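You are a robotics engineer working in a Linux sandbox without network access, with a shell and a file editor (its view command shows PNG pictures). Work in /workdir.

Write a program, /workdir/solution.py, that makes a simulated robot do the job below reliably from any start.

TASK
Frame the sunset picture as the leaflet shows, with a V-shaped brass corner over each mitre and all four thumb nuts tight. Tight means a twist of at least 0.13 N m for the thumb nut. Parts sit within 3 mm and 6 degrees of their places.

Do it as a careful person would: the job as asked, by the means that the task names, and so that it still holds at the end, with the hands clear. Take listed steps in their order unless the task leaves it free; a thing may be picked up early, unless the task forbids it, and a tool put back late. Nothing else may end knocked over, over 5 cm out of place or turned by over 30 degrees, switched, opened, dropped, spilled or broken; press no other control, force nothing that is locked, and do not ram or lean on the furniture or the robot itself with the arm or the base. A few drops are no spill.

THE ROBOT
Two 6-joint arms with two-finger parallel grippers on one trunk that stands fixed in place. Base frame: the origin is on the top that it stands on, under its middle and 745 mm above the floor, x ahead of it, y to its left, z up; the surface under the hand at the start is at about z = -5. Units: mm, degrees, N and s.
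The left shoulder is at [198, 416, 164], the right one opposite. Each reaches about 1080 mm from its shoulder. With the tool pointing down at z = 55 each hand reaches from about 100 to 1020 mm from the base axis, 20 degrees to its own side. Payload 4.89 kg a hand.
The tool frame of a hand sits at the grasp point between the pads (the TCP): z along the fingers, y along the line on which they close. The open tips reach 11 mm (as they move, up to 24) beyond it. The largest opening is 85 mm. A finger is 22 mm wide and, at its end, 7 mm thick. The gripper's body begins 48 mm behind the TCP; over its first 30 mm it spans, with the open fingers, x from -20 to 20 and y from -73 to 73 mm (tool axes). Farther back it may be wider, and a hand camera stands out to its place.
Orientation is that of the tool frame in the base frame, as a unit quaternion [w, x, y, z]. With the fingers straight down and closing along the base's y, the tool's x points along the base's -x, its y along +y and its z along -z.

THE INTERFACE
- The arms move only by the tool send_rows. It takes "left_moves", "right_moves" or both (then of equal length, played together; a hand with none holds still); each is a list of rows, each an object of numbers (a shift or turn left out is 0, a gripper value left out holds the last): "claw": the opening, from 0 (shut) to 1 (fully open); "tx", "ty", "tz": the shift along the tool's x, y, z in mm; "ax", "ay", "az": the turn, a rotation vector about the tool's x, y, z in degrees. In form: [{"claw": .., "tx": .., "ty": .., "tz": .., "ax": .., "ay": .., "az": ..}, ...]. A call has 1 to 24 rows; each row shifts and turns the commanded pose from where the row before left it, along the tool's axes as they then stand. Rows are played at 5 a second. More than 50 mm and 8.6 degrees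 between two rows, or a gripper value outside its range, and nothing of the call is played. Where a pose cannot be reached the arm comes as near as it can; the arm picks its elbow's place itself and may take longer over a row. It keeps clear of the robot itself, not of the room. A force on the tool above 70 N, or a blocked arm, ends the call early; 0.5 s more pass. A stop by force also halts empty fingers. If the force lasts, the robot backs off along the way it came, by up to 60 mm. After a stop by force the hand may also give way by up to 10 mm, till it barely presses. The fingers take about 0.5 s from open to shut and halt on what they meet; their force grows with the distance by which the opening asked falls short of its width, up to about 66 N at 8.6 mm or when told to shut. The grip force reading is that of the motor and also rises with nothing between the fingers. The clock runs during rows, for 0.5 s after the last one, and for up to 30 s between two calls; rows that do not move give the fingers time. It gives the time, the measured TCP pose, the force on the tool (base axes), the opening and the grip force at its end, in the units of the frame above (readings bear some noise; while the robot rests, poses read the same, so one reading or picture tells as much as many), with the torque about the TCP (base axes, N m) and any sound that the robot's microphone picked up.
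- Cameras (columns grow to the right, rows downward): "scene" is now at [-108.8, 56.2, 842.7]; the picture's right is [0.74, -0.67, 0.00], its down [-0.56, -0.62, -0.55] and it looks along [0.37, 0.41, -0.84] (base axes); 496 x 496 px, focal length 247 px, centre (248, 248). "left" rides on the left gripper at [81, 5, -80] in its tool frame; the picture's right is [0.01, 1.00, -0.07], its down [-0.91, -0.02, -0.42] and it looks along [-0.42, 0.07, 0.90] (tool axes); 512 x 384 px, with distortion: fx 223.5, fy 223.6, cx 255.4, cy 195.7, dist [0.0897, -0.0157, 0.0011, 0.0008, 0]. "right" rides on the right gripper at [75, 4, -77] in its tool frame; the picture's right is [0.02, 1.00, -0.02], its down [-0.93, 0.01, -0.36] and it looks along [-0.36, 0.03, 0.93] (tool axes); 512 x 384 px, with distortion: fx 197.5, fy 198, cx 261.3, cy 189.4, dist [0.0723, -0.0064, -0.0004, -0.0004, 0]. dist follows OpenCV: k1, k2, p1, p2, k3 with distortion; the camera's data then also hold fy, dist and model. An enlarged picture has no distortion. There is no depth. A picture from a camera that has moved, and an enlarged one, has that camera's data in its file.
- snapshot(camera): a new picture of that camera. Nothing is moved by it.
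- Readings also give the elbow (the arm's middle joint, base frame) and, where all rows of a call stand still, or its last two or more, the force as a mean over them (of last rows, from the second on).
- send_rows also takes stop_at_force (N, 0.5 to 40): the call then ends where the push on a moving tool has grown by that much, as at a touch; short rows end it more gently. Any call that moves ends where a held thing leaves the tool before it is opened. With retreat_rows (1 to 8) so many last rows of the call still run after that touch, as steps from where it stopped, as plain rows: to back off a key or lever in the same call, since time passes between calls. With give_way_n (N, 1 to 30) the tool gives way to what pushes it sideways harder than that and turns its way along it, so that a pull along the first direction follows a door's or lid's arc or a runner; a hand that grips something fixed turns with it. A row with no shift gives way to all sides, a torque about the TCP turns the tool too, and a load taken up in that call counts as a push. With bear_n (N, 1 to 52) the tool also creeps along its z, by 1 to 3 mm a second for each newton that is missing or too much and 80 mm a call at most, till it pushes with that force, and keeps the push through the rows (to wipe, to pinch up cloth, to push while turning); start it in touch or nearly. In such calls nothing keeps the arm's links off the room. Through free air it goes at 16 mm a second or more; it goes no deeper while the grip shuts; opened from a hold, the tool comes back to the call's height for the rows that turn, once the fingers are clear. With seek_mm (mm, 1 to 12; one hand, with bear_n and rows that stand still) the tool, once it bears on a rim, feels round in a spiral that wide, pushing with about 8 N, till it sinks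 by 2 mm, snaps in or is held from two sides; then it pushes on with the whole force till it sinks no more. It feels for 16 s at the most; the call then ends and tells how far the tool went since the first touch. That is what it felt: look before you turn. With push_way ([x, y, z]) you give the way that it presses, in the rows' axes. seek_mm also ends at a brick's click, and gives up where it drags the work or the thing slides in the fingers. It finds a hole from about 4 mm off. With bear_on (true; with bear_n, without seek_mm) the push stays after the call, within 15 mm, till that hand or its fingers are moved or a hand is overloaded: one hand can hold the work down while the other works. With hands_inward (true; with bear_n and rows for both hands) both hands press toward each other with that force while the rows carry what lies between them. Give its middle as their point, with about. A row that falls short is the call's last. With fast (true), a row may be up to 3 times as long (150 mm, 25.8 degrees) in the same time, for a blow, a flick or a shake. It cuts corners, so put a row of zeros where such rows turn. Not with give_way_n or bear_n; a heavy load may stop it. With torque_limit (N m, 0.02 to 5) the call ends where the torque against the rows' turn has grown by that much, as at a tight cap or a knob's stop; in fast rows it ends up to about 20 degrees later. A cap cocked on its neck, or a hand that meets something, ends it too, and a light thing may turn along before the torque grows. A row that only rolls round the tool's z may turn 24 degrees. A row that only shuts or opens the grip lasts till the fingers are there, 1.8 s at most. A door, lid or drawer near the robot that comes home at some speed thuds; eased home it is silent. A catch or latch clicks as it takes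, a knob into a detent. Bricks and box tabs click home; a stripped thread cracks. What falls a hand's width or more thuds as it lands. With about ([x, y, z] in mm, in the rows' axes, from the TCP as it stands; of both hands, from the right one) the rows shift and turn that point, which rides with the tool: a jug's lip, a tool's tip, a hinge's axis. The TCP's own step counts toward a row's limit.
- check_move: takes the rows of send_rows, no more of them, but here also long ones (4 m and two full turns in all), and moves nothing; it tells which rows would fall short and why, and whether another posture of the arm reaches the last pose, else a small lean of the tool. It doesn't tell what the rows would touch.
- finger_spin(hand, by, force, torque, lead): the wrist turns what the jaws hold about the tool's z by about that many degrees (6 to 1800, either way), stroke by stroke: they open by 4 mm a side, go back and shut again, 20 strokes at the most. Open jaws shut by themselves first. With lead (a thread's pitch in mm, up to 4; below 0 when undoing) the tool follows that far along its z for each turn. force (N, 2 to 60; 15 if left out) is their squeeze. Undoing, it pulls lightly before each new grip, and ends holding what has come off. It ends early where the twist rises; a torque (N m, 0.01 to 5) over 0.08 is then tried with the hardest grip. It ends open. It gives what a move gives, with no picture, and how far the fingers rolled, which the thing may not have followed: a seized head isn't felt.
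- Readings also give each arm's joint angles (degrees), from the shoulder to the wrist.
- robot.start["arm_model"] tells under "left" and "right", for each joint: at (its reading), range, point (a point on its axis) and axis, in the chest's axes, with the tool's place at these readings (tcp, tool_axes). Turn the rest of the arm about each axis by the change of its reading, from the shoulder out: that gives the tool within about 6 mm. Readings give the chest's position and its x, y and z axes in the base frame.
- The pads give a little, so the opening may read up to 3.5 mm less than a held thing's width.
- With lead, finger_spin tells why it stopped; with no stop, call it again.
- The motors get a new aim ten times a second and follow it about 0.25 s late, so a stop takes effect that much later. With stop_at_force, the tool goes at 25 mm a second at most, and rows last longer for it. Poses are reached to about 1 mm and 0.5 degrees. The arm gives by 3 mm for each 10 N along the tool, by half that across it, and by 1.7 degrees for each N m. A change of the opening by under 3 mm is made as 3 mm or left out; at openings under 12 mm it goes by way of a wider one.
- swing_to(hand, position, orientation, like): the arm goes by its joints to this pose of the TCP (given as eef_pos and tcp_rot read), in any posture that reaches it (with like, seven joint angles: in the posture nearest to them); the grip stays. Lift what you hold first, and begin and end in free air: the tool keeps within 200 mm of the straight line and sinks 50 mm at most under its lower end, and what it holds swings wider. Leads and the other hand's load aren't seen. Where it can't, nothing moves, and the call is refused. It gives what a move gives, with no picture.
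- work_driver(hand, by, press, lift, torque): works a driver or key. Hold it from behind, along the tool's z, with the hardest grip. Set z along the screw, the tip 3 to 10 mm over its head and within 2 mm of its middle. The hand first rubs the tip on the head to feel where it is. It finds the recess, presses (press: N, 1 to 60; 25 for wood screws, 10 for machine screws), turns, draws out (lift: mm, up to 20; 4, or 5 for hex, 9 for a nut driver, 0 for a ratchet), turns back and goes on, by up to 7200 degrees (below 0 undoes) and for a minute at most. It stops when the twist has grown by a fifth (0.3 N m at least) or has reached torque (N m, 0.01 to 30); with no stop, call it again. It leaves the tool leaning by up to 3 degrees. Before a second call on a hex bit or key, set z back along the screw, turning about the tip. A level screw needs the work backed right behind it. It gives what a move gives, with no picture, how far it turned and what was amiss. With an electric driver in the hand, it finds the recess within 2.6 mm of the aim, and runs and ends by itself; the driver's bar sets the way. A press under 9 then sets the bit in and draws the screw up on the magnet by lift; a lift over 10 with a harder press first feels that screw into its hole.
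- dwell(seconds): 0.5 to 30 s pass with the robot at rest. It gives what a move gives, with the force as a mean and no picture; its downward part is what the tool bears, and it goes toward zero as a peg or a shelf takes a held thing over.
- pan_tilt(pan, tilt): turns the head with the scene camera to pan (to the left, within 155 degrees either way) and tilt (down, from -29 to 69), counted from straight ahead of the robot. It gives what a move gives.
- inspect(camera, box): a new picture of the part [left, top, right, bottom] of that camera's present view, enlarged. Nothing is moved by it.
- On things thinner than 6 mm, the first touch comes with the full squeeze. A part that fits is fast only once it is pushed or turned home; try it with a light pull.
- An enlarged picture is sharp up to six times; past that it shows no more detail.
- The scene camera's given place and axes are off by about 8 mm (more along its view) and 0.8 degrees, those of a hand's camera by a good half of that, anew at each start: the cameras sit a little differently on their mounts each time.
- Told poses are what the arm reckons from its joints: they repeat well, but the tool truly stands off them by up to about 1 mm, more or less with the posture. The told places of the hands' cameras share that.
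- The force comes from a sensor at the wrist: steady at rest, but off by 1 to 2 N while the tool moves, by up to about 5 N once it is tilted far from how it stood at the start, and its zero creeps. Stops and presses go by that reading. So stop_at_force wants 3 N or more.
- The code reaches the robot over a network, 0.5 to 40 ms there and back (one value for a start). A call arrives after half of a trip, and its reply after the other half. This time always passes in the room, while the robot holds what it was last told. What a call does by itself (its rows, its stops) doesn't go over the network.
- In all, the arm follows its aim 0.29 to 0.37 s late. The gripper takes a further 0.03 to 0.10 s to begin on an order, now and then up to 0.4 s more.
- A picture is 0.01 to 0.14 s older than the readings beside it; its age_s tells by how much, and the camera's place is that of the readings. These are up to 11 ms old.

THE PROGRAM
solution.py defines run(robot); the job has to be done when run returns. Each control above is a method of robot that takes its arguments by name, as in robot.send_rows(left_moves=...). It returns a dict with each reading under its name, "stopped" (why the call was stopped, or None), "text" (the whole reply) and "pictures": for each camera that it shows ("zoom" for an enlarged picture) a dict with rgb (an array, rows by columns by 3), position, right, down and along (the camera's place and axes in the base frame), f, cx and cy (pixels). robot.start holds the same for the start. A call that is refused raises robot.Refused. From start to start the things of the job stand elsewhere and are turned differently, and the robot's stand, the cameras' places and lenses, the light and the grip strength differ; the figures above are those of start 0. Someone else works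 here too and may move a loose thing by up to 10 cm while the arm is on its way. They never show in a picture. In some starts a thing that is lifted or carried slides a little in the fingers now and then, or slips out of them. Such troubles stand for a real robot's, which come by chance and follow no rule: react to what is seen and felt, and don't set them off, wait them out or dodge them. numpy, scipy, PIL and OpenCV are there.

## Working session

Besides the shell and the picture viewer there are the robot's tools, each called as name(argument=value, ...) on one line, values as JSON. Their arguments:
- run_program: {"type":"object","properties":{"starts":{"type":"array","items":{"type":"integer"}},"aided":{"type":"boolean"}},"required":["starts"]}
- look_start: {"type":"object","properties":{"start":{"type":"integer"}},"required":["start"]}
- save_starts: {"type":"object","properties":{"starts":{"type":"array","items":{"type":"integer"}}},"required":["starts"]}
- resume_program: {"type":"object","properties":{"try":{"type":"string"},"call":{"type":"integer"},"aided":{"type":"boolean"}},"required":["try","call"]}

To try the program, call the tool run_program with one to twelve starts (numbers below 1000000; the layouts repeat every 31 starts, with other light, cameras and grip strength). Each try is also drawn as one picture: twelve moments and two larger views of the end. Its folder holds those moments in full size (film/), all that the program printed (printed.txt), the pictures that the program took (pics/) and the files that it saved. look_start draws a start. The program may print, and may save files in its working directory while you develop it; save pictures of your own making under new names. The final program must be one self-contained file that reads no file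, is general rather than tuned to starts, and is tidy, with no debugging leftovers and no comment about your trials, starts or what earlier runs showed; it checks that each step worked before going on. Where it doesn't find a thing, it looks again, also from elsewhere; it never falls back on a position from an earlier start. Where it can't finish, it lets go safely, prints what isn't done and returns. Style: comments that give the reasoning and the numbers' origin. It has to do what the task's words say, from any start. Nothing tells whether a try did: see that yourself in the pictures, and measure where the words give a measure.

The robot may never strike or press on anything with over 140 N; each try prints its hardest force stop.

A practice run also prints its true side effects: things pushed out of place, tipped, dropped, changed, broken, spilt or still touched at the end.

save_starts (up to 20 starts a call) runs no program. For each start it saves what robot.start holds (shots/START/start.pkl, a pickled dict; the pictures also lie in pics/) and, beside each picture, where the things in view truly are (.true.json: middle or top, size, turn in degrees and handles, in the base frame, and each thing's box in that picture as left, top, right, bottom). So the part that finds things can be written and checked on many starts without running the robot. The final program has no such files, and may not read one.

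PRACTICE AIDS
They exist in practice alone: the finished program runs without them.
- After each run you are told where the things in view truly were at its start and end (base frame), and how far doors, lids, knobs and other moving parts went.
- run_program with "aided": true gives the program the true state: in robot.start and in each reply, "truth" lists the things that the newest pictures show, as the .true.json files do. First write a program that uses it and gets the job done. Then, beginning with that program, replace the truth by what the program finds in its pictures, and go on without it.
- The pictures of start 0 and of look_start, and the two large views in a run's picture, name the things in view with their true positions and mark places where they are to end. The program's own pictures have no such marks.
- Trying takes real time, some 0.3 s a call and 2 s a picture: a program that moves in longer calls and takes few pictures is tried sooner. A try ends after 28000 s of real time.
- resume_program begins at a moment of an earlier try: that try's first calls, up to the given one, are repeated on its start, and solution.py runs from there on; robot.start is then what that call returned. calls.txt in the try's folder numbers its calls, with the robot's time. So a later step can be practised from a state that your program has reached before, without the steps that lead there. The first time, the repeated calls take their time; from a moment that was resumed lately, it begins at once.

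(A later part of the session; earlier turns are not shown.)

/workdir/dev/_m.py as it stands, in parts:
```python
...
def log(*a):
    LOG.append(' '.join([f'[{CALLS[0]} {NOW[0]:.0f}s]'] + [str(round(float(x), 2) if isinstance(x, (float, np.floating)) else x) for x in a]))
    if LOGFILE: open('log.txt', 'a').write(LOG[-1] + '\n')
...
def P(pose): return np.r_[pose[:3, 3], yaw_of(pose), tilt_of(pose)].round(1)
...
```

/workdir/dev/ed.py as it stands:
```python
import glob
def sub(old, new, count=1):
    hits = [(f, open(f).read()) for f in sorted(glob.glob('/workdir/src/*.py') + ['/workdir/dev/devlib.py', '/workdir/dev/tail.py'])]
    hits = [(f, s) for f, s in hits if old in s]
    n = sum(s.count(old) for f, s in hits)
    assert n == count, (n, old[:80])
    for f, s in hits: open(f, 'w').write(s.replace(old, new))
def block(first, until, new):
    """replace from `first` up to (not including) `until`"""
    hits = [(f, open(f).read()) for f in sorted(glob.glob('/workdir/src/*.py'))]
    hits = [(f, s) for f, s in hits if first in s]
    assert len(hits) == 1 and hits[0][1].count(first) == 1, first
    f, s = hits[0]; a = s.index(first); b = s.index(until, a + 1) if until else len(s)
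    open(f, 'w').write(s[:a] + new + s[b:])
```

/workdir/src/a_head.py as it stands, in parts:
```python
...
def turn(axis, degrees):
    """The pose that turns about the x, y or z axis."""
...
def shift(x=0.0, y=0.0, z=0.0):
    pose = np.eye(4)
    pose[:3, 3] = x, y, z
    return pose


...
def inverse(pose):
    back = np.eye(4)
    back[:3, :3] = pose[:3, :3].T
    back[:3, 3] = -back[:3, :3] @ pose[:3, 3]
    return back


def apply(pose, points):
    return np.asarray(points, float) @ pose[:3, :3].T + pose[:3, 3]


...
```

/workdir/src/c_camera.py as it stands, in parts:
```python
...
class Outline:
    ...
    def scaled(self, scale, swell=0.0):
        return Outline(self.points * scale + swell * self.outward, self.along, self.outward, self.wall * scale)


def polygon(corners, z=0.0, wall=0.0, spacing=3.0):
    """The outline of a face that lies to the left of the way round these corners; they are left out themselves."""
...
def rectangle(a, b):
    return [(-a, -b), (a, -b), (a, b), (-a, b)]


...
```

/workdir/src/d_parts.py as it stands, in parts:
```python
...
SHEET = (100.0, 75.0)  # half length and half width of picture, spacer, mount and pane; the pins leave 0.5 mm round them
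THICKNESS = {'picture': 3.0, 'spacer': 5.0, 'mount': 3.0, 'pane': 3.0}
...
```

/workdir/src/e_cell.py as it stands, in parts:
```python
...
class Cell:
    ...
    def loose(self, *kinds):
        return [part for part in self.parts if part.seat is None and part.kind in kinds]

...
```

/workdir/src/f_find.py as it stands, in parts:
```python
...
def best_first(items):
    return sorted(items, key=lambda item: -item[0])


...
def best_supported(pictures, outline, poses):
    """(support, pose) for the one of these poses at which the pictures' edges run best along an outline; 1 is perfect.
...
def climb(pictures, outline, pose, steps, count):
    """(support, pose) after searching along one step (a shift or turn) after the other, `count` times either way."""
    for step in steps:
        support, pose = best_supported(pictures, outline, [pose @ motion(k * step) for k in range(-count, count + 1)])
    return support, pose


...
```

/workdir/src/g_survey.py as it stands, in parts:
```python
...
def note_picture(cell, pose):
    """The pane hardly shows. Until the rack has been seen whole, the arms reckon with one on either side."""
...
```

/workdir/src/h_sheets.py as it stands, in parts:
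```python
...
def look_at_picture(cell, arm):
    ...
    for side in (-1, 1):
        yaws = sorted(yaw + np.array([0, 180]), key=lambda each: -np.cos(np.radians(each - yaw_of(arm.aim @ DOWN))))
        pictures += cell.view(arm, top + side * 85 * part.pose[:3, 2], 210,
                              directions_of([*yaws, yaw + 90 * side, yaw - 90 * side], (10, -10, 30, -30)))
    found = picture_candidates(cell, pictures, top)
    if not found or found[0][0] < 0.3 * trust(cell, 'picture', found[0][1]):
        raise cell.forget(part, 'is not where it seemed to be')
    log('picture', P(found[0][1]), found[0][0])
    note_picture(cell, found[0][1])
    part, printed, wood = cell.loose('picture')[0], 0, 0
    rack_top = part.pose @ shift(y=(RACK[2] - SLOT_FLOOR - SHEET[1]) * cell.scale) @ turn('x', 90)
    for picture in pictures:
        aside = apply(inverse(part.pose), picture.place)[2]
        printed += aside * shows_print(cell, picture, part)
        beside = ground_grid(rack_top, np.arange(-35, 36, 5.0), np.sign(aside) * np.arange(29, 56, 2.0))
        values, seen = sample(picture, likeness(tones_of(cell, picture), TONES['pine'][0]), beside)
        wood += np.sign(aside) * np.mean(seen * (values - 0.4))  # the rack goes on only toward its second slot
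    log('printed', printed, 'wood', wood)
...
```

```bash
cd /workdir && cat src/e_cell.py
```

```text
# ---------------------------------------------------------------------------------------------------------------------
# The cell: what is known of the room, and moves through it. One arm works at a time while the other waits aside.

POLE = [((0, 0, z), 55) for z in (0, 40)] + [((-0.17 * z, 0, z), 40) for z in range(80, 880, 40)]  # the head's stand
PARKED = (330.0, 430.0)  # a waiting hand's distance from its base, and its height
CARRY = 68.0  # over the table; clears the finished frame, which is 53 mm high
RACK_ZONE = ((-340, 400, 0), (-90, 620, 175))  # from the leaflet's foot: avoided until the upright sheets are found
WAYS = [*itertools.product((CARRY, 130, 200, 300), ((0, 2000), (340, 2000)), (True, False)),
        *itertools.product((100, 200, 300, 400), ((340, 600), (340, 480), (300, 300)), (False,))]


class Cell:
    def __init__(self, robot):
        self.robot = robot
        self.readings = dict(robot.start)
        self.left, self.right = Arm(self, 'left'), Arm(self, 'right')
        self.working = self.left
        self.table = -5.0  # as told, until it is measured
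        self.scale = 1.0
        self.parts = []
        self.panel = None
        self.slot = None  # where the picture stood in the rack
        self.leaflet = None  # the pose of the middle of its foot, x toward the wall
        self.leaflet_half = 260.0  # half its width, with room for error until it is measured
        self.carry = 230.0  # the least height of a way; it clears the upright sheets until these are found
        self.surveys = 0
        self.attempt = 0  # at the present step; a new attempt looks from another side
        self.mistaken = []  # (kind, place) of what proved not to be there
        self.astray = set()  # the kinds of which a part has fallen or is missing: it may lie anywhere and anyhow
        self.lost = {}  # where a picture or pane that has fallen was last known to be
        self.pane_rides = False  # whether the pane was last felt to ride on the pins
        self.spot = None  # the clear place on the mat to which a stray part was last brought

    def call(self, name, **arguments):
        try:
            reply = getattr(self.robot, name)(**arguments)
        except self.robot.Refused as refusal:
            raise Trouble(f'{name} was refused: {refusal}') from refusal
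        self.readings.update(reply)
        return reply

    @property
    def arms(self):
        """Those that can work, the one that is at work first."""
        return [arm for arm in (self.working, self.other(self.working)) if arm.calibrated]

    def handiest(self, point):
        """The arm for which a point is nearest to the middle of its reach."""
        return min(self.arms or [self.left], key=lambda arm: abs(np.linalg.norm(point - arm.chain.base) - 450))

    def other(self, arm):
        return self.right if arm is self.left else self.left

    def loose(self, *kinds):
        return [part for part in self.parts if part.seat is None and part.kind in kinds]

    def seated(self, *kinds):
        return [part for part in self.parts if part.seat is not None and part.kind in kinds]

    def free_seats(self, kind):
        taken = [part.seat[:2, 3] for part in self.seated(kind)]
        return [turns for turns in seats_of(kind, self.scale)
                if not any(np.linalg.norm(turns[0][:2, 3] - place) < 20 for place in taken)]

    def set_panel(self, pose):
        self.panel.pose = pose
        for part in self.seated(*ORDER):
            part.pose = pose @ part.seat

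    def unseat(self, part, reason):
        """The part will be looked for from its seat on, before any other."""
        self.parts.remove(part)
        self.parts.insert(0, part)
        part.seat = None
        self.astray.add(part.kind)
        return Trouble(f'the {part.kind} {reason}')

    def forget(self, part, reason):
        self.parts.remove(part)
        self.mistaken.append((part.kind, part.pose[:2, 3]))
        return Trouble(f'the {part.kind} {reason}')

    # Clearance

    def leaflet_distance(self, points):
        if self.leaflet is None:
            return np.full(len(points), 999.0)
        x, y, z = np.moveaxis(apply(inverse(self.leaflet), points), -1, 0)
        slope = np.radians(LEAFLET_SLOPE)
        wedge = np.maximum.reduce([np.cos(slope) * z - np.sin(slope) * x, np.abs(y) - self.leaflet_half, z - 285])
        return np.minimum(wedge, 185 - x)  # the wall is just behind its top

    def room_distance(self, points):
        """How far points are from the leaflet, the wall behind it, the head's stand and the sheets in the rack."""
        centres, radii = (np.array(column) for column in zip(*POLE))
        distance = np.min(np.linalg.norm(points[:, None] - centres, axis=2) - radii, axis=1)
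        distance = np.minimum(distance, self.leaflet_distance(points))
        if self.leaflet is not None and self.slot is None:
            distance = np.minimum(distance, box_distance(apply(inverse(self.leaflet), points), *RACK_ZONE))
        for part in self.loose(*UPRIGHT):  # thickened, so that no way passes through between two of its steps
            distance = np.minimum(distance, part.distance(points) - 15) if part.stands else distance
        return distance

    def room_clearance(self, arm, joints):
        """The rack may stand close to the base, which turns on the spot and so needs no margin."""
        return np.min((self.room_distance(arm.chain.spheres(joints)) - arm.chain.radii)[arm.chain.swings])

    def clearance(self, arm, joints, load=NOTHING, parked=False):
        """The least room that the arm, and what it holds, has to the room and to the other arm (once it is parked)."""
        centres, radii, link = arm.chain.spheres(joints), arm.chain.radii, arm.chain.link
        other = self.other(arm)
        theirs = other.chain.spheres(other.parking if parked else other.joints)
        points = apply(arm.chain.forward(joints), np.r_[load, [[0, 0, 15]]])
        least = np.where(link < 5, 50, 0.7 * radii)  # check_move has the arms meet at these gaps; 50 is safe for all

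        def gap(a, a_radii, b, b_radii):
            return np.min(np.linalg.norm(a[:, None] - b, axis=2) - np.reshape(a_radii, (-1, 1)) - b_radii)

        safe, bare = (gap(centres, radii + margin, theirs, other.chain.radii) for margin in (50, least))
        return min(self.room_clearance(arm, joints), np.min(self.room_distance(points)) + 10, max(safe, bare / 4),
                   np.min((centres[:, 2] - radii)[(link > 0) & (link < 5)]) - self.table - 55,
                   gap(centres[link == 5], radii[link == 5], centres[link < 2], radii[link < 2]),
                   gap(points, 12, centres[link < 3], radii[link < 3]), gap(points, 0, theirs, other.chain.radii),
                   *(4 * np.abs(joints - stop).max() - 12 for stop in arm.barred))

    def ease(self, arm, poses, load=NOTHING):
        """How comfortable a run of poses is: its least clearance in mm or slack in thirds of a degree; 30 is plenty."""
        joints, least = arm.chain.solve(poses[0]), 30.0
        for pose in poses:
            joints = None if joints is None else arm.chain.follow(pose, joints)
            if joints is None:
                return -99.0
            least = min(least, self.clearance(arm, joints, load, parked=True), 3 * arm.chain.slack(joints))
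        return least

    # Ways

    def raised(self, arm, pose, height):
        """The pose, lifted if need be till the fingers and what they hold are this high over the table."""
        lowest = apply(pose, np.r_[arm.load, [[0, 0, 24]]])[:, 2].min()
        return shift(z=max(0, self.table + height - lowest)) @ pose

    def way(self, arm, goal, height, straight, radii):
        """Joint angles along a way: up to `height`, to within `radii` of the arm's base, across in a straight line or
        by the joints, and likewise down to the goal. None where the arm cannot follow."""
        chain = arm.chain
        tops = [self.raised(arm, pose, height) for pose in (arm.aim, goal)]
        spokes = [(pose[:3, 3] - chain.base)[:2] for pose in tops]
        ends = [shift(*unit(spoke) * np.clip(np.linalg.norm(spoke), *radii) - spoke) @ top
                for spoke, top in zip(spokes, tops)]
        path = [chain.follow(arm.aim, arm.joints)]

        def extend(a, b):
            distance, angle = apart(a, b)
            count = int(max(distance / 40, angle / 8)) + 1
            for i in range(count if distance + angle > 0.5 else 0):
                if path[-1] is not None:
                    path.append(chain.follow(between(a, b, (i + 1) / count), path[-1]))

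        extend(arm.aim, tops[0])
        extend(tops[0], ends[0])
        if straight:
            extend(*ends)
        else:
            first, last = path[-1], chain.solve(goal)
            last = chain.follow(ends[1], last)
            if first is None or last is None:
                return None
            poses = [chain.forward(first + share * (last - first)) for share in np.linspace(0, 1, 9)]
            length, angle = np.sum([apart(a, b) for a, b in zip(poses, poses[1:])], axis=0)
            count = int(max(length / 42, angle / 7.8)) + 1
            for share in np.arange(1, count + 1) / count:  # the joints' way may sag: keep it up
                joints = first + share * (last - first)
                path.append(chain.follow(self.raised(arm, chain.forward(joints), height), joints))
        extend(ends[1], tops[1])
        extend(tops[1], goal)
        return None if any(joints is None or chain.slack(joints) < -3 for joints in path[1:]) else path

    def travel(self, arm, goal, opening=None):
        """Takes the lowest way to the goal that keeps 20 mm clear of everything and 35 mm clear of the leaflet, which a
        touch can knock over; or as clear as its ends are."""
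        last = arm.chain.solve(goal)
        if last is None:
            raise NoWay(f'the {arm.name} arm does not reach {goal[:3, 3].round()}')
        half = (arm.opening if opening is None else opening) / 2 + 7
        load = np.r_[arm.load, [[0, -half, 15], [0, half, 15]]]

        def gaps(joints):
            to_leaflet = min(np.min(self.leaflet_distance(arm.chain.spheres(joints)) - arm.chain.radii),
                             np.min(self.leaflet_distance(apply(arm.chain.forward(joints), load))))
            return np.array([self.clearance(arm, joints, load), to_leaflet])

        wanted, ways = np.min([(20, 35), gaps(arm.joints) - 2, gaps(last) - 2], axis=0), []
        for height, radii, straight in WAYS:
            path = self.way(arm, goal, max(height, self.carry), straight, radii)
            if path is None:
                continue
            steps = [a + share * (b - a) for a, b in zip(path, path[1:]) for share in (1 / 3, 2 / 3, 1)]
            least = np.min([wanted, *map(gaps, steps)], axis=0)
            if np.all(least >= np.min([2 * wanted, wanted, (3, 8)], axis=0)):
                ways.append((np.sum((least - wanted) * [1, 0.3]), [*map(arm.chain.forward, path[1:-1]), goal]))
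            if np.all(least >= wanted):
                break
        if not ways:
            raise NoWay(f'the {arm.name} arm finds no clear way to {goal[:3, 3].round()}')
        poses = max(ways, key=lambda way: way[0])[1]
        if arm.held:  # start and stop gently with a part in the hand
            poses = [between(arm.aim, poses[0], 0.3), *poses[:-1], between(([arm.aim] + poses)[-2], goal, 0.7), goal]
        start = arm.aim
        try:
            arm.play(poses, opening)
            if np.linalg.norm(arm.force) > 15:
                raise Blocked(f'the {arm.name} hand has met something')
        except Blocked:  # back off along the way, or every new way would start in the same touch
            reached = np.argmin([sum(apart(arm.pose, pose)) for pose in poses])
            arm.play([start, *poses][reached::-1][:3])
            raise
        if max(apart(arm.aim, goal)) > 1:
            arm.line(goal)
        distance, angle = apart(arm.pose, goal)
        if distance > 6 or angle > 3:
            raise Trouble(f'the {arm.name} arm ended {distance:.0f} mm and {angle:.0f} degrees off its aim')

    def draw_in(self, arm):
        """Back toward its base and up, without any swing: the one move that is safe before the room is known."""
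        away = unit((arm.aim[:3, 3] - arm.chain.base)[:2])
        goal = lying(*(arm.chain.base[:2] + PARKED[0] * away), PARKED[1], yaw_of(arm.aim @ DOWN)) @ DOWN
        arm.line(arm.chain.forward(np.r_[arm.joints[0], arm.chain.solve(goal)[1:]]), 45, opening=85)
        arm.parking = arm.joints

    def choose_parking(self):
        """An arm waits drawn in, and swung outward as far as the wall and the sheets in the rack let it: 120 degrees
        take even its shoulder, which sticks out sideways, out of the other arm's way."""
        for arm, side in ((self.left, 1), (self.right, -1)):
            def is_free(joints):
                centres, radii = arm.chain.spheres(joints), arm.chain.radii
                return np.min(self.leaflet_distance(centres) - radii) > 110 and self.room_clearance(arm, joints) > 20

            sweep = [arm.chain.solve(lying(*arm.chain.base[:2], PARKED[1], side * swing) @ shift(x=PARKED[0]) @ DOWN)
                     for swing in range(-20, 125, 5)]
            free = itertools.takewhile(is_free, itertools.dropwhile(lambda joints: not is_free(joints), sweep))
            arm.parking = [arm.parking, *free][-1]

    def park(self, arm):
        if np.abs(arm.joints - arm.parking).max() > 3:
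            self.travel(arm, arm.chain.forward(arm.parking), opening=85)

    def change_to(self, arm):
        self.park(self.other(arm))
        self.working = arm

    def heading(self, arm, point):
        """The yaw at which the hand's camera is on the side of the arm's own base."""
        return np.degrees(np.arctan2(*(point - arm.chain.base)[1::-1]))

    # Pictures

    def arm_bodies(self, looking=None):
        """The arms, what they hold and the head's stand as small convex bodies, to mask them in pictures."""
        ball = unit(np.array([p for p in itertools.product((-1, 0, 1), repeat=3) if any(p)], float))[::2]
        spheres, grippers = POLE[:14], []
        for arm in (self.left, self.right):
            keep = arm.chain.link < (5 if arm is looking else 6)
            spheres += zip(arm.chain.spheres(arm.joints)[keep], arm.chain.radii[keep])
            grippers += gripper_bodies(arm.pose, arm.opening)
            if arm.held:
                grippers += Part(arm.held.kind, arm.pose @ inverse(arm.hold), self.scale).bodies()
        return [centre + 1.15 * radius * np.r_[ball, -ball] for centre, radius in spheres] + grippers

    def overview(self, point):
        """The head camera's picture toward a point."""
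        self.call('pan_tilt', pan=round(np.degrees(np.arctan2(point[1], point[0] + 150))), tilt=55)
        self.call('dwell', seconds=0.5)
        return Picture(self.call('snapshot', camera='scene')['pictures']['scene'], hidden=self.arm_bodies())

    def look(self, arm):
        arm.play([arm.aim])  # a picture is older than the readings, so the arm has to have stood a moment
        data = self.call('snapshot', camera=arm.name)['pictures'][arm.name]
        arm.note_mount(data)
        return Picture(data, arm.camera_error, gripper_bodies(arm.pose, arm.opening))

    def enlarge(self, arm, picture, points, margin):
        """An enlarged picture of where these points lie in one just taken, with a margin in mm round them."""
        points = np.reshape(points, (-1, 1, 3)) + box_corners((-margin, -margin, 0), (margin, margin, 0))
        pixels = np.clip(picture.project(points.reshape(-1, 3))[0], 0, picture.size - 1)
        low, high = pixels.min(0), pixels.max(0)
        half = np.clip(((high - low + 16) / picture.size).max(), 1 / 6, 1) * picture.size / 2  # sharp up to 6 times
        middle = np.clip((low + high) / 2, half, picture.size - half)
        box = np.r_[middle - half, middle + half].astype(int).tolist()
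        data = self.call('inspect', camera=arm.name, box=box)['pictures']['zoom']
        return Picture(data, arm.camera_error, picture.hidden)

    def in_sight(self, arm, tool, point):
        """False if an arm would stand between the hand's camera and the point."""
        ray = np.linspace((tool @ arm.mount)[:3, 3], point, 20)[:, None]
        other = self.other(arm)
        return all((np.linalg.norm(ray - chain.spheres(joints), axis=2) > chain.radii)[:, chain.link < 4].all()
                   for chain, joints in ((arm.chain, arm.chain.solve(tool)), (other.chain, other.joints)))

    def view(self, arm, point, height, directions=None):
        """A list with one picture of a point, taken this high over it from the first of the directions (yaw, lean) that
        leaves the arm room; empty if none does. The point shows 10 degrees over the middle, since the fingers take up
        the picture's lower part. At a lean of 15 degrees it is straight below the camera."""
        if arm is not self.working:
            self.change_to(arm)
        if directions is None:
            yaw = self.heading(arm, point) + 70 * self.attempt
            directions = directions_of(yaw + np.array([0, 180, -90, 90, -45, 45]), (12, -5, 28, -22, 45))
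        for room, (yaw, lean) in itertools.product((20, 4), directions):
            tool = turn('z', yaw) @ turn('y', lean) @ DOWN
            camera = tool @ arm.mount
            sight = camera[:3, :3] @ [0, -0.174, 0.985]
            pose = shift(*(point - camera[:3, 3] + sight * height / sight[2])) @ tool
            if self.ease(arm, [pose], arm.load) > room and self.in_sight(arm, pose, point):
                try:
                    self.travel(arm, pose, opening=None if arm.held else 85)
                except NoWay:
                    continue
                picture = self.look(arm)
                picture.hidden = self.arm_bodies(arm)
                return [picture]
        return []


def directions_of(yaws, leans):
    return [(yaw, lean) for lean in leans for yaw in yaws]
```

```bash
cd /workdir && cat dev/t95.py; cat dev/t96.py; grep -n "def picture_candidates" -A42 src/f_find.py; grep -n "def best_supported" -A22 src/*.py | cut -d- -f3-; grep -n "def climb" -A22 src/*.py | cut -d- -f3-
```

```text
exec(open('/workdir/dev/off.py').read())
data=pickle.load(open('/workdir/dev/upright2.pkl','rb'))
def err(d,pose):
    t=d['truth']['sunset picture']; T=lying(*t['centre'],t['yaw']); e=apply(inverse(T),apply(pose,[0,0,1.5]))
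    return np.r_[e[:2],(yaw_of(pose)-t['yaw']+90)%180-90]
def refine(pics,pose,s,mode):
    pics=[p for p in pics if abs(apply(inverse(pose),p.place)[2])>40] or pics
    outline=polygon(rectangle(*SHEET),THICKNESS['picture']/2,spacing=8)
    if mode&1: outline+=polygon(rectangle(83,58),THICKNESS['picture']/2,spacing=8)
    outline=outline[outline.points[:,1]>25-SHEET[1]].scaled(s)
    steps=np.diag([1,0,0.5,0,0.3,0])[[2,4,0,2,4,0]]
    if mode&2:
        starts=[best_supported(pics,outline,[pose@shift(x,0,z)@turn('y',yaw) for x in range(-24,25,4) for z in range(-10,11,2)])[1] for yaw in range(-8,9,2)]
    else: starts=[pose@shift(x)@turn('y',yaw) for x in (0,-15,15) for yaw in (0,-4,4)]
    return best_first(climb(pics,outline,p,steps,6) for p in starts)[0]
for mode in (2,3,1):
  E=[]
  for d in data:
    pics=[unpack(p) for p in d['pics']]; t=time.time()
    m,p=refine(pics,lying(*d['est'][:4])@turn('x',90),d['scale'],mode)
    E.append(np.r_[err(d,lying(*d['est'][:4])@turn('x',90)),err(d,p)])
    if np.abs(E[-1][3:]*[1,1,2]).max()>3.8 or d['run'][-3:] in '456 332': builtins.print(d['run'][-12:],E[-1].round(1),round(m,2),round(time.time()-t,1))
  builtins.print(mode,np.std(E,0),np.median(np.abs(E),0),np.abs(E).max(0))
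exec(open('/workdir/dev/off.py').read())
cell=load(None,'runs/062_start449/state_7.pkl'); tr=pickle.load(open('runs/062_start449/trace.pkl','rb'))
part=cell.loose('long rail')[0]; arm,grip,seat=plan_flat(cell,part)
cell.readings.update(tr[244]); arm.reset_aim(); arm.held,arm.hold=part,grip; cell.parts.remove(part)
hover=cell.panel.pose@shift(z=HOVER*cell.scale)@seat@grip; goal=shift(326-hover[0,3],100-hover[1,3])@hover
builtins.print(P(arm.aim),P(goal),P(cell.leaflet),cell.leaflet_half,arm.joints,arm.chain.solve(goal))
load_=arm.load
def gaps(joints):
    return np.array([cell.clearance(arm, joints, load_), np.min(cell.leaflet_distance(arm.chain.spheres(joints)) - arm.chain.radii),np.min(cell.leaflet_distance(apply(arm.chain.forward(joints), load_)))])
builtins.print(gaps(arm.joints),gaps(arm.chain.solve(goal)))
for h,r,s in WAYS:
    path=cell.way(arm,goal,h,s,r)
    builtins.print(h,r,s,path and np.min([gaps(j) for j in path],0).round())
304:def picture_candidates(cell, pictures, near=None):
305-    """(mark, pose) of what may be the upright picture: a block of wood as long as the rack, with a sheet's edges above.
306-
307-    The sheet hides a different part of the rack in each picture, so these are searched one by one."""
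308-    s = cell.scale
309-    frame, half = search_area(cell, RACK[2] * s, near)
310-
311-    def strip(xs, ys):
312-        return np.array([(side * x, y, 0) for x in xs for y in ys for side in (-1, 1)]) * s
313-
314-    wood = strip(range(2, 46, 4), (-4, 0, 4))
315-    bare = np.r_[strip(range(56, 80, 4), (-4, 0, 4)), strip(range(2, 46, 8), (-30,))]
316-    blocks = []
317-    for picture in pictures:
318-        warm = np.float32(np.clip(tones_of(cell, picture)[..., 1] / 0.3 - 0.5, 0, 1))
319-        blocks += Map([picture], [warm], frame, half, 3).slide(wood, bare, range(0, 360, 5), 0.5)[:50]
320-    outline = polygon(rectangle(*SHEET), THICKNESS['picture'] / 2, spacing=8).scaled(s)
321-    outline = outline[outline.points[:, 1] > (25 - SHEET[1]) * s]
322-    upright = shift(z=(SLOT_FLOOR - RACK[2] + SHEET[1]) * s) @ turn('x', 90)
323-    slots = [lying(x, y, 0, yaw) @ upright for x in range(-16, 17, 8) for y in range(-10, 65, 4) for yaw in (-3, 0, 3)]
324-    found = []
325-    for score, block in blocks:
326-        if cell.leaflet_distance(block[:3, 3]) > 20:
327-            pose = best_supported(pictures, outline, [block @ slot for slot in slots])[1]
328-            support, pose = climb(pictures, outline, pose, np.diag([5, 0, 0.3, 0, 0.2, 0])[::2], 9)  # along the slot
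329-            local = inverse(cell.leaflet) @ pose  # the panel's edge, or a bar of the mount's rest, can look the same
330-            likely = box_distance(local[:3, 3], *RACK_ZONE) < 0 and abs(local[0, 0]) > 0.9
331-            taken = cell.left.source  # once it has been held, a sheet in any other slot can only be the pane
332-            if taken is None or abs((inverse(taken) @ pose)[2, 3]) < SLOT_GAP / 2:
333-                found.append((score * support * trust(cell, 'picture', pose) * (1 if likely else 0.5), pose))
334-    return best_first(found)
335-
src/f_find.py:63:def best_supported(pictures, outline, poses):
    """(support, pose) for the one of these poses at which the pictures' edges run best along an outline; 1 is perfect.

    The edges are grouped by the way they face, and the weakest group counts extra: a rail's short ends then tell as
    much as its long sides do, and the end of a bar does not pass for a nut."""
    points = np.array([apply(pose, outline.points) for pose in poses])
    ahead = np.array([apply(pose, outline.points + outline.along) for pose in poses])
    total = weights = np.zeros(points.shape[:2])
    for picture in pictures:
        grain, seen = sample(picture, picture.grain, points)
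        step = picture.project(ahead)[0] - picture.project(points)[0]
        (x, y), weight = np.moveaxis(unit(step), -1, 0), seen * np.sum(step * step, -1)
        total = total + weight * (grain[..., 0] * (y * y - x * x) - 2 * grain[..., 1] * x * y)
        weights = weights + weight
    support = total / (weights + 0.005)
    facing = [outline.outward @ way > 0.7 for way in np.r_[np.eye(3), -np.eye(3)]]
    groups = [support[:, group].mean(1) for group in facing if group.any()]
    marks = (2 * np.mean(groups, 0) + np.min(groups, 0)) / 3
    return max(marks.max(), 0), poses[marks.argmax()]


SEARCH_STEPS = np.diag([2, 1, 1, 1.5, 1.5, 0.7])  # shifts and turns; each moves a part's edges by about a pixel
LEVEL_STEPS, TIPPING_STEPS = SEARCH_STEPS[[1, 5, 0, 1, 5, 0]], SEARCH_STEPS[[4, 3, 5, 1, 0, 2, 4, 3, 1, 0]]
src/f_find.py:88:def climb(pictures, outline, pose, steps, count):
    """(support, pose) after searching along one step (a shift or turn) after the other, `count` times either way."""
    for step in steps:
        support, pose = best_supported(pictures, outline, [pose @ motion(k * step) for k in range(-count, count + 1)])
    return support, pose


# The leaflet tells where the wall is and which way the kit is laid out.

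def leaflet_place(cell, pictures):
    """The leaflet's rough pose: its foot is a step from mat to paper, bright in all colours, with drawings behind."""
    lights = [cv2.blur(np.log(picture.rgb.min(2) + 10), (2, 2)) for picture in pictures]
    along = np.arange(-190, 191, 5.0)
    foot = np.c_[0 * along, along, 0 * along]
    beyond = np.r_[foot[:12] - [0, 100, 0], foot[-12:] + [0, 100, 0]]  # the mat's own edge would go on there
    places = []
    for picture, light in zip(pictures, lights):
        ground = Map([picture], [light], shift(650, 250, cell.table), (450, 900), 5)
        seen = cv2.erode(np.uint8(ground.seen), np.ones((5, 5)))
        ground.values = seen * np.clip((np.roll(ground.values, -1, 1) - np.roll(ground.values, 1, 1)) / 0.2, -1, 1)
        places += ground.slide(foot, np.r_[beyond, foot - [25, 0, 0]], np.arange(-50, 51, 2.0), 0.25)[:12]
    # The bottom row shows the finished frame twice, dark on white, 104 mm to either side of the middle.
    board = ground_grid(np.eye(4), np.arange(-27.5, 85, 5.0), np.arange(-300, 301, 5.0))
```

```bash
cd /workdir && cp -r src old/src_ctx16 && cat > /tmp/e1.py <<'EOF'
exec(open('/workdir/dev/ed.py').read())
sub('''def picture_candidates(cell, pictures, near=None):''','''def upright_outline(cell):
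    """The picture's edges as far as they stand over the rack."""
    outline = polygon(rectangle(*SHEET), THICKNESS['picture'] / 2, spacing=8)
    return outline[outline.points[:, 1] > 25 - SHEET[1]].scaled(cell.scale)


def refine_upright(cell, pictures, pose):
    """The upright picture's pose by its own edges: the rack alone leaves it open by some 20 mm and 8 degrees."""
    outline = upright_outline(cell)
    pictures = [picture for picture in pictures if abs(apply(inverse(pose), picture.place)[2]) > 40] or pictures
    shifts = [shift(x, 0, z) for x in range(-24, 25, 4) for z in range(-10, 11, 2)]
    starts = [best_supported(pictures, outline, [pose @ each @ turn('y', yaw) for each in shifts])[1]
              for yaw in range(-8, 9, 2)]
    steps = np.diag([1, 0, 0.5, 0, 0.3, 0])[[2, 4, 0] * 2]
    return best_first(climb(pictures, outline, start, steps, 6) for start in starts)[0][1]


def picture_candidates(cell, pictures, near=None):''')
sub('''    outline = polygon(rectangle(*SHEET), THICKNESS['picture'] / 2, spacing=8).scaled(s)
    outline = outline[outline.points[:, 1] > (25 - SHEET[1]) * s]
    upright = shift''','''    outline = upright_outline(cell)
    upright = shift''')
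sub('''    note_picture(cell, found[0][1])
    part, printed''','''    note_picture(cell, refine_upright(cell, pictures, found[0][1]))
    log('refined', P(cell.loose('picture')[0].pose))
    part, printed''')
EOF
python3 /tmp/e1.py; grep -n "def note_picture" -A16 src/*.py | cut -d- -f3-; grep -n "def hand_room" -B32 -A22 src/i_flat.py; cat src/l_sheetfall.py
```

```text
src/g_survey.py:89:def note_picture(cell, pose):
    """The pane hardly shows. Until the rack has been seen whole, the arms reckon with one on either side."""
    cell.parts = [part for part in cell.parts if part.kind not in ('picture', 'pane')]
    cell.parts += [Part(kind, pose @ shift(z=side * SLOT_GAP * cell.scale), cell.scale)
                   for kind, side in (('picture', 0), ('pane', -1), ('pane', 1))]
    cell.slot = pose[:3, 3]
    cell.choose_parking()


def frame_outline(cell):
    """The edges that show where the panel is, in its frame: its own, and those of the parts that cover them."""
    outline = cell.panel.outline
    for sheet in [part for part in cell.seated('picture', *BAR) if part.done][-1:]:  # it has play, so it counts half
        outline += sheet.outline[::2].moved(sheet.seat)
    for rail in cell.seated(*RAIL_HALF):
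        outline = outline[apply(inverse(rail.seat), outline.points)[:, 1] < -RAIL_IN * cell.scale - 8]
    for rail in cell.seated(*RAIL_HALF):  # without their mitres; the sheets keep them at the outer end of their play
9-
10-
11-def grip_width(part):
12-    return {**BAR, 'corner': 2 * LEG_HALF, 'nut': 2 * NUT_RADIUS}.get(part.kind, RAIL_OUT + RAIL_IN) * part.scale
13-
14-
15-def grips_of(part, lean):
16-    """The tool's poses on a part, each with a cost. Near a base or the leaflet the tool has to lean; it does so about
17-    the line on which the fingers close, and by 30 degrees at most toward the camera, which would get too low."""
18-    s, kind, width = part.scale, part.kind, grip_width(part)
19-    if kind in BAR:  # across a side, best the middle of a long one
20-        low, (a, b) = -UNDER, np.array(SHEET) * s - width / 2
21-        places = [(turn('z', yaw) @ shift(x, b), abs(x) / 20) for yaw in (0, 180) for x in (0, -30, 30)]
22-        places += [(turn('z', yaw) @ shift(y=a), 3) for yaw in (90, 270)]
23-    elif kind in RAIL_HALF:  # by its lip, so that the inner finger stays over the pane
24-        low = (RAIL_HEIGHT - RAIL_LIP) * s + 1.5
25-        places = [(shift(x, (RAIL_OUT - RAIL_IN) / 2 * s), abs(x) / 5) for x in (0, -20, 20)]
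26-    elif kind == 'corner':  # across a leg
27-        low, out = -0.3, LEG_HALF * s + 17 + abs(lean) / 10
28-        places = [(lying(-out, 0, 0, 180), 0), (lying(0, -out, 0, 270), 0)]
29-    else:
30-        low, places = 3.5, [(turn('z', yaw), 0) for yaw in range(0, 180, 45)]
31-    grips = []
32-    for (place, cost), yaw, angle in itertools.product(places, (0, 180), {lean, -lean} - {-45}):
33-        sin, cos = np.sin(np.radians(angle)), np.cos(np.radians(angle))  # the 22 mm wide tips then hold with a corner
34-        tips = shift(-11 * cos * angle / 45, 0, low + 11 * abs(sin)) @ turn('y', angle)
35-        hidden = 3 * (kind == 'corner' and yaw == 180)  # the knee then lies behind the fingers, for the camera
36-        hidden += max(0, -angle) / 8 * (kind != 'nut')  # and a low camera sees little of part and panel
37-        grips.append((place @ turn('z', yaw) @ tips @ shift(z=tip_reach(width)) @ DOWN, cost + hidden + lean / 3))
38-    return grips
39-
40-
41:def hand_room(cell, part, tool, opening, floor=-np.inf):
42-    """How near the fingers (22 mm wide, 7 mm thick at the end, then spreading) and the camera get to the table and to
43-    other parts. The floor on which the part lies does not count: the tips stop on that."""
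44-    profile = [(0, 0), (7, 0), (9, 10), (12, 22), (16, 36), (28, 48), (38, 62), (63 - opening / 2, 81)]
45-    fingers = [(x, side * (opening / 2 + out), tip_reach(opening) - up)
46-               for x in (-11, -4, 4, 11) for side in (-1, 1) for out, up in profile]
47-    points = apply(tool, np.r_[fingers, box_corners((60, -34, -124), (108, 39, -76))])
48-    points[:, 2] = np.maximum(points[:, 2], floor + 4)
49-    gaps = [other.distance(points).min() for other in [cell.panel, *cell.parts] if other is not part]
50-    return min(gaps + [points[:, 2].min() - cell.table] * bool(floor < cell.table - 50))
51-
52-
53-def is_covered(cell, arm, part, tool):
54-    """Whether the frame stands between the hand's camera and a part."""
55-    ray = np.linspace(part.centre, (tool @ arm.mount)[:3, 3], 30)
56-    return any(other.distance(ray).min() < 5 for other in cell.seated(*RAIL_HALF))
57-
58-
59-def plan_flat(cell, part):
60-    """The arm, grip and seat for a part, chosen so that the others of its kind can also get to a seat; or None.
61-
62-    Room beyond 12 mm earns nothing, so a plain grip by the arm that is at work wins wherever it will do."""
63-    if part.kind == 'nut':  # it is round, so its grips can be lined up with the nearest base

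# ---------------------------------------------------------------------------------------------------------------------
# A picture or pane that has fallen, or rides on the pins, mostly has an edge in the air. The lower finger goes under
# that and tips the sheet up till both fingers can shut on it.

def find_fallen_sheet(cell, kind):
    """The sheet as it lies near where it was lost, which may be on its seat. None if it is to be sought in the rack."""
    for last in cell.loose(kind):
        if not last.stands:
            cell.lost[kind] = last.centre
            cell.parts.remove(last)
    near = cell.lost.get(kind, cell.slot)
    part, pictures = Part(kind, lying(*near[:2], cell.table, 50 * cell.attempt), cell.scale), []
    window = polygon(rectangle(*np.array(SHEET) - BAR['mount'])[::-1], THICKNESS['mount']).scaled(cell.scale)
    doubt = 0 if cell.pane_rides else 0.7  # the mount is as large, but has a window; that shows through the pane, too
    cell.astray.add(kind)
    for height, aside in ((400, (90, 0, 0)), (260, (0, 60, 0))):
        for side in (-1, 1):
            for picture in cell.view(cell.left, apply(part.pose, side * np.array(aside)), height):
                pictures.append(show_tint(cell, picture) if kind == 'pane' else picture)
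        marks = [(0.45, part.pose)]
        for _, pose in candidates(cell, pictures, kind, part.centre)[:20]:
            pose, share = fit_pose(pictures, part.outline, pose, [5] * 6, (8, 5, 3, 2), tolerance=1.2)
            outer, inner = (best_supported(pictures, outline, [pose])[0] for outline in (part.outline, window))
            if apply(pose, part.outline.points)[:, 2].min() > cell.table - height / 20:
                marks.append(((share + outer) / 2 - doubt * inner, pose))
        mark, part.pose = best_first(marks)[0]
        log('fallen', kind, P(part.pose), mark)
    if mark < 0.58:  # sheets reach 0.65 or more, look-alikes about 0.5
        return None
    if kind == 'picture' and sum(shows_print(cell, picture, part) for picture in pictures) < 0:
        part.pose = turned_over(part)
    cell.parts = [other for other in cell.parts if other.kind != kind] + [part]
    for seat in seats_of(kind, cell.scale)[0]:
        if np.all(np.less(apart(cell.panel.pose @ seat, part.pose), (4, 2))):
            part.seat, part.pose = seat, cell.panel.pose @ seat
    return part


def scoop_up(cell, part):
    """Takes a lying sheet by a long edge. Returns the end, the tool's offset, the seat and the bar for laying it."""
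    opening, holds = 50.0, []

    def tools_for(pose, end, offset, slant):
        upper = pose if pose[2, 2] > 0 else turned_over(Part(part.kind, pose, part.scale))
        tool = tipped(part, upper, slant, 0) @ inverse(upper) @ pose @ edge_grip(part, end) @ offset
        return functools.partial(finger_under, part, upper, tool, opening)

    faces = [part.pose] + [turned_over(part)] * (part.kind == 'pane')
    for face, yaw, end, slant in itertools.product(faces, (0, 180), (1, -1), (20, 28, 38, 50)):
        pose = face @ turn('z', yaw)
        for bite, aside in itertools.product(np.arange(BITE, 5, -2), (0, 10, -10)):  # 5 mm would not hold the pane
            tool_at = tools_for(pose, end, shift(x=aside), slant)
            if min(hand_room(cell, part, tool_at(0, gap, bite), opening) for gap in (0, 12, 24)) > 0.5:
                tools = [tool_at(0, 0, bite), tool_at(0, 24, bite), shift(z=40) @ tool_at(slant - 8, 0, bite)]
                cost = (BITE - bite) / 2 + (90 - tilt_of(tools[0])) / 3  # the edge may slide off a steep pad
                hold = pose, end, shift(x=aside), slant, bite
                holds += [(cell.ease(arm, tools), cost, arm, *hold) for arm in cell.arms]
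                break
    try:
        (arm, part.pose, end, offset, slant, bite), seat, bar = plan_sheet(cell, part, holds)
    except Trouble:
        shove(cell, part)
        raise
    tool_at = tools_for(part.pose, end, offset, slant)
    outside = tool_at(0, bite + 6, bite)
    cell.change_to(arm)
    cell.travel(arm, shift(z=40) @ outside, opening)
    if arm.lower(outside, force=3):
        bite -= (arm.pose[2, 3] + 0.5 - outside[2, 3]) / np.sin(np.radians(slant))
    log('scoop', arm.name, end, slant, tilt_of(arm.pose), bite)
    if bite < 4:
        raise Trouble(f'there is no room for a finger under the {part.kind}')
    # Shutting, the lower finger tips it by the last 9 degrees.
    arm.play([tool_at(0, gap, bite) for gap in np.linspace(bite + 6, -3, 9)]
             + [tool_at(angle, -3, bite) for angle in range(slant - 8)], stop_at_force=15)
    offset = offset @ shift(z=bite - BITE)
    width = THICKNESS[part.kind] * part.scale + 2  # the pins may hold it askew in the fingers
    take_up(cell, arm, part, width, arm.aim @ inverse(edge_grip(part, end) @ offset))
    return end, offset, seat, bar
```

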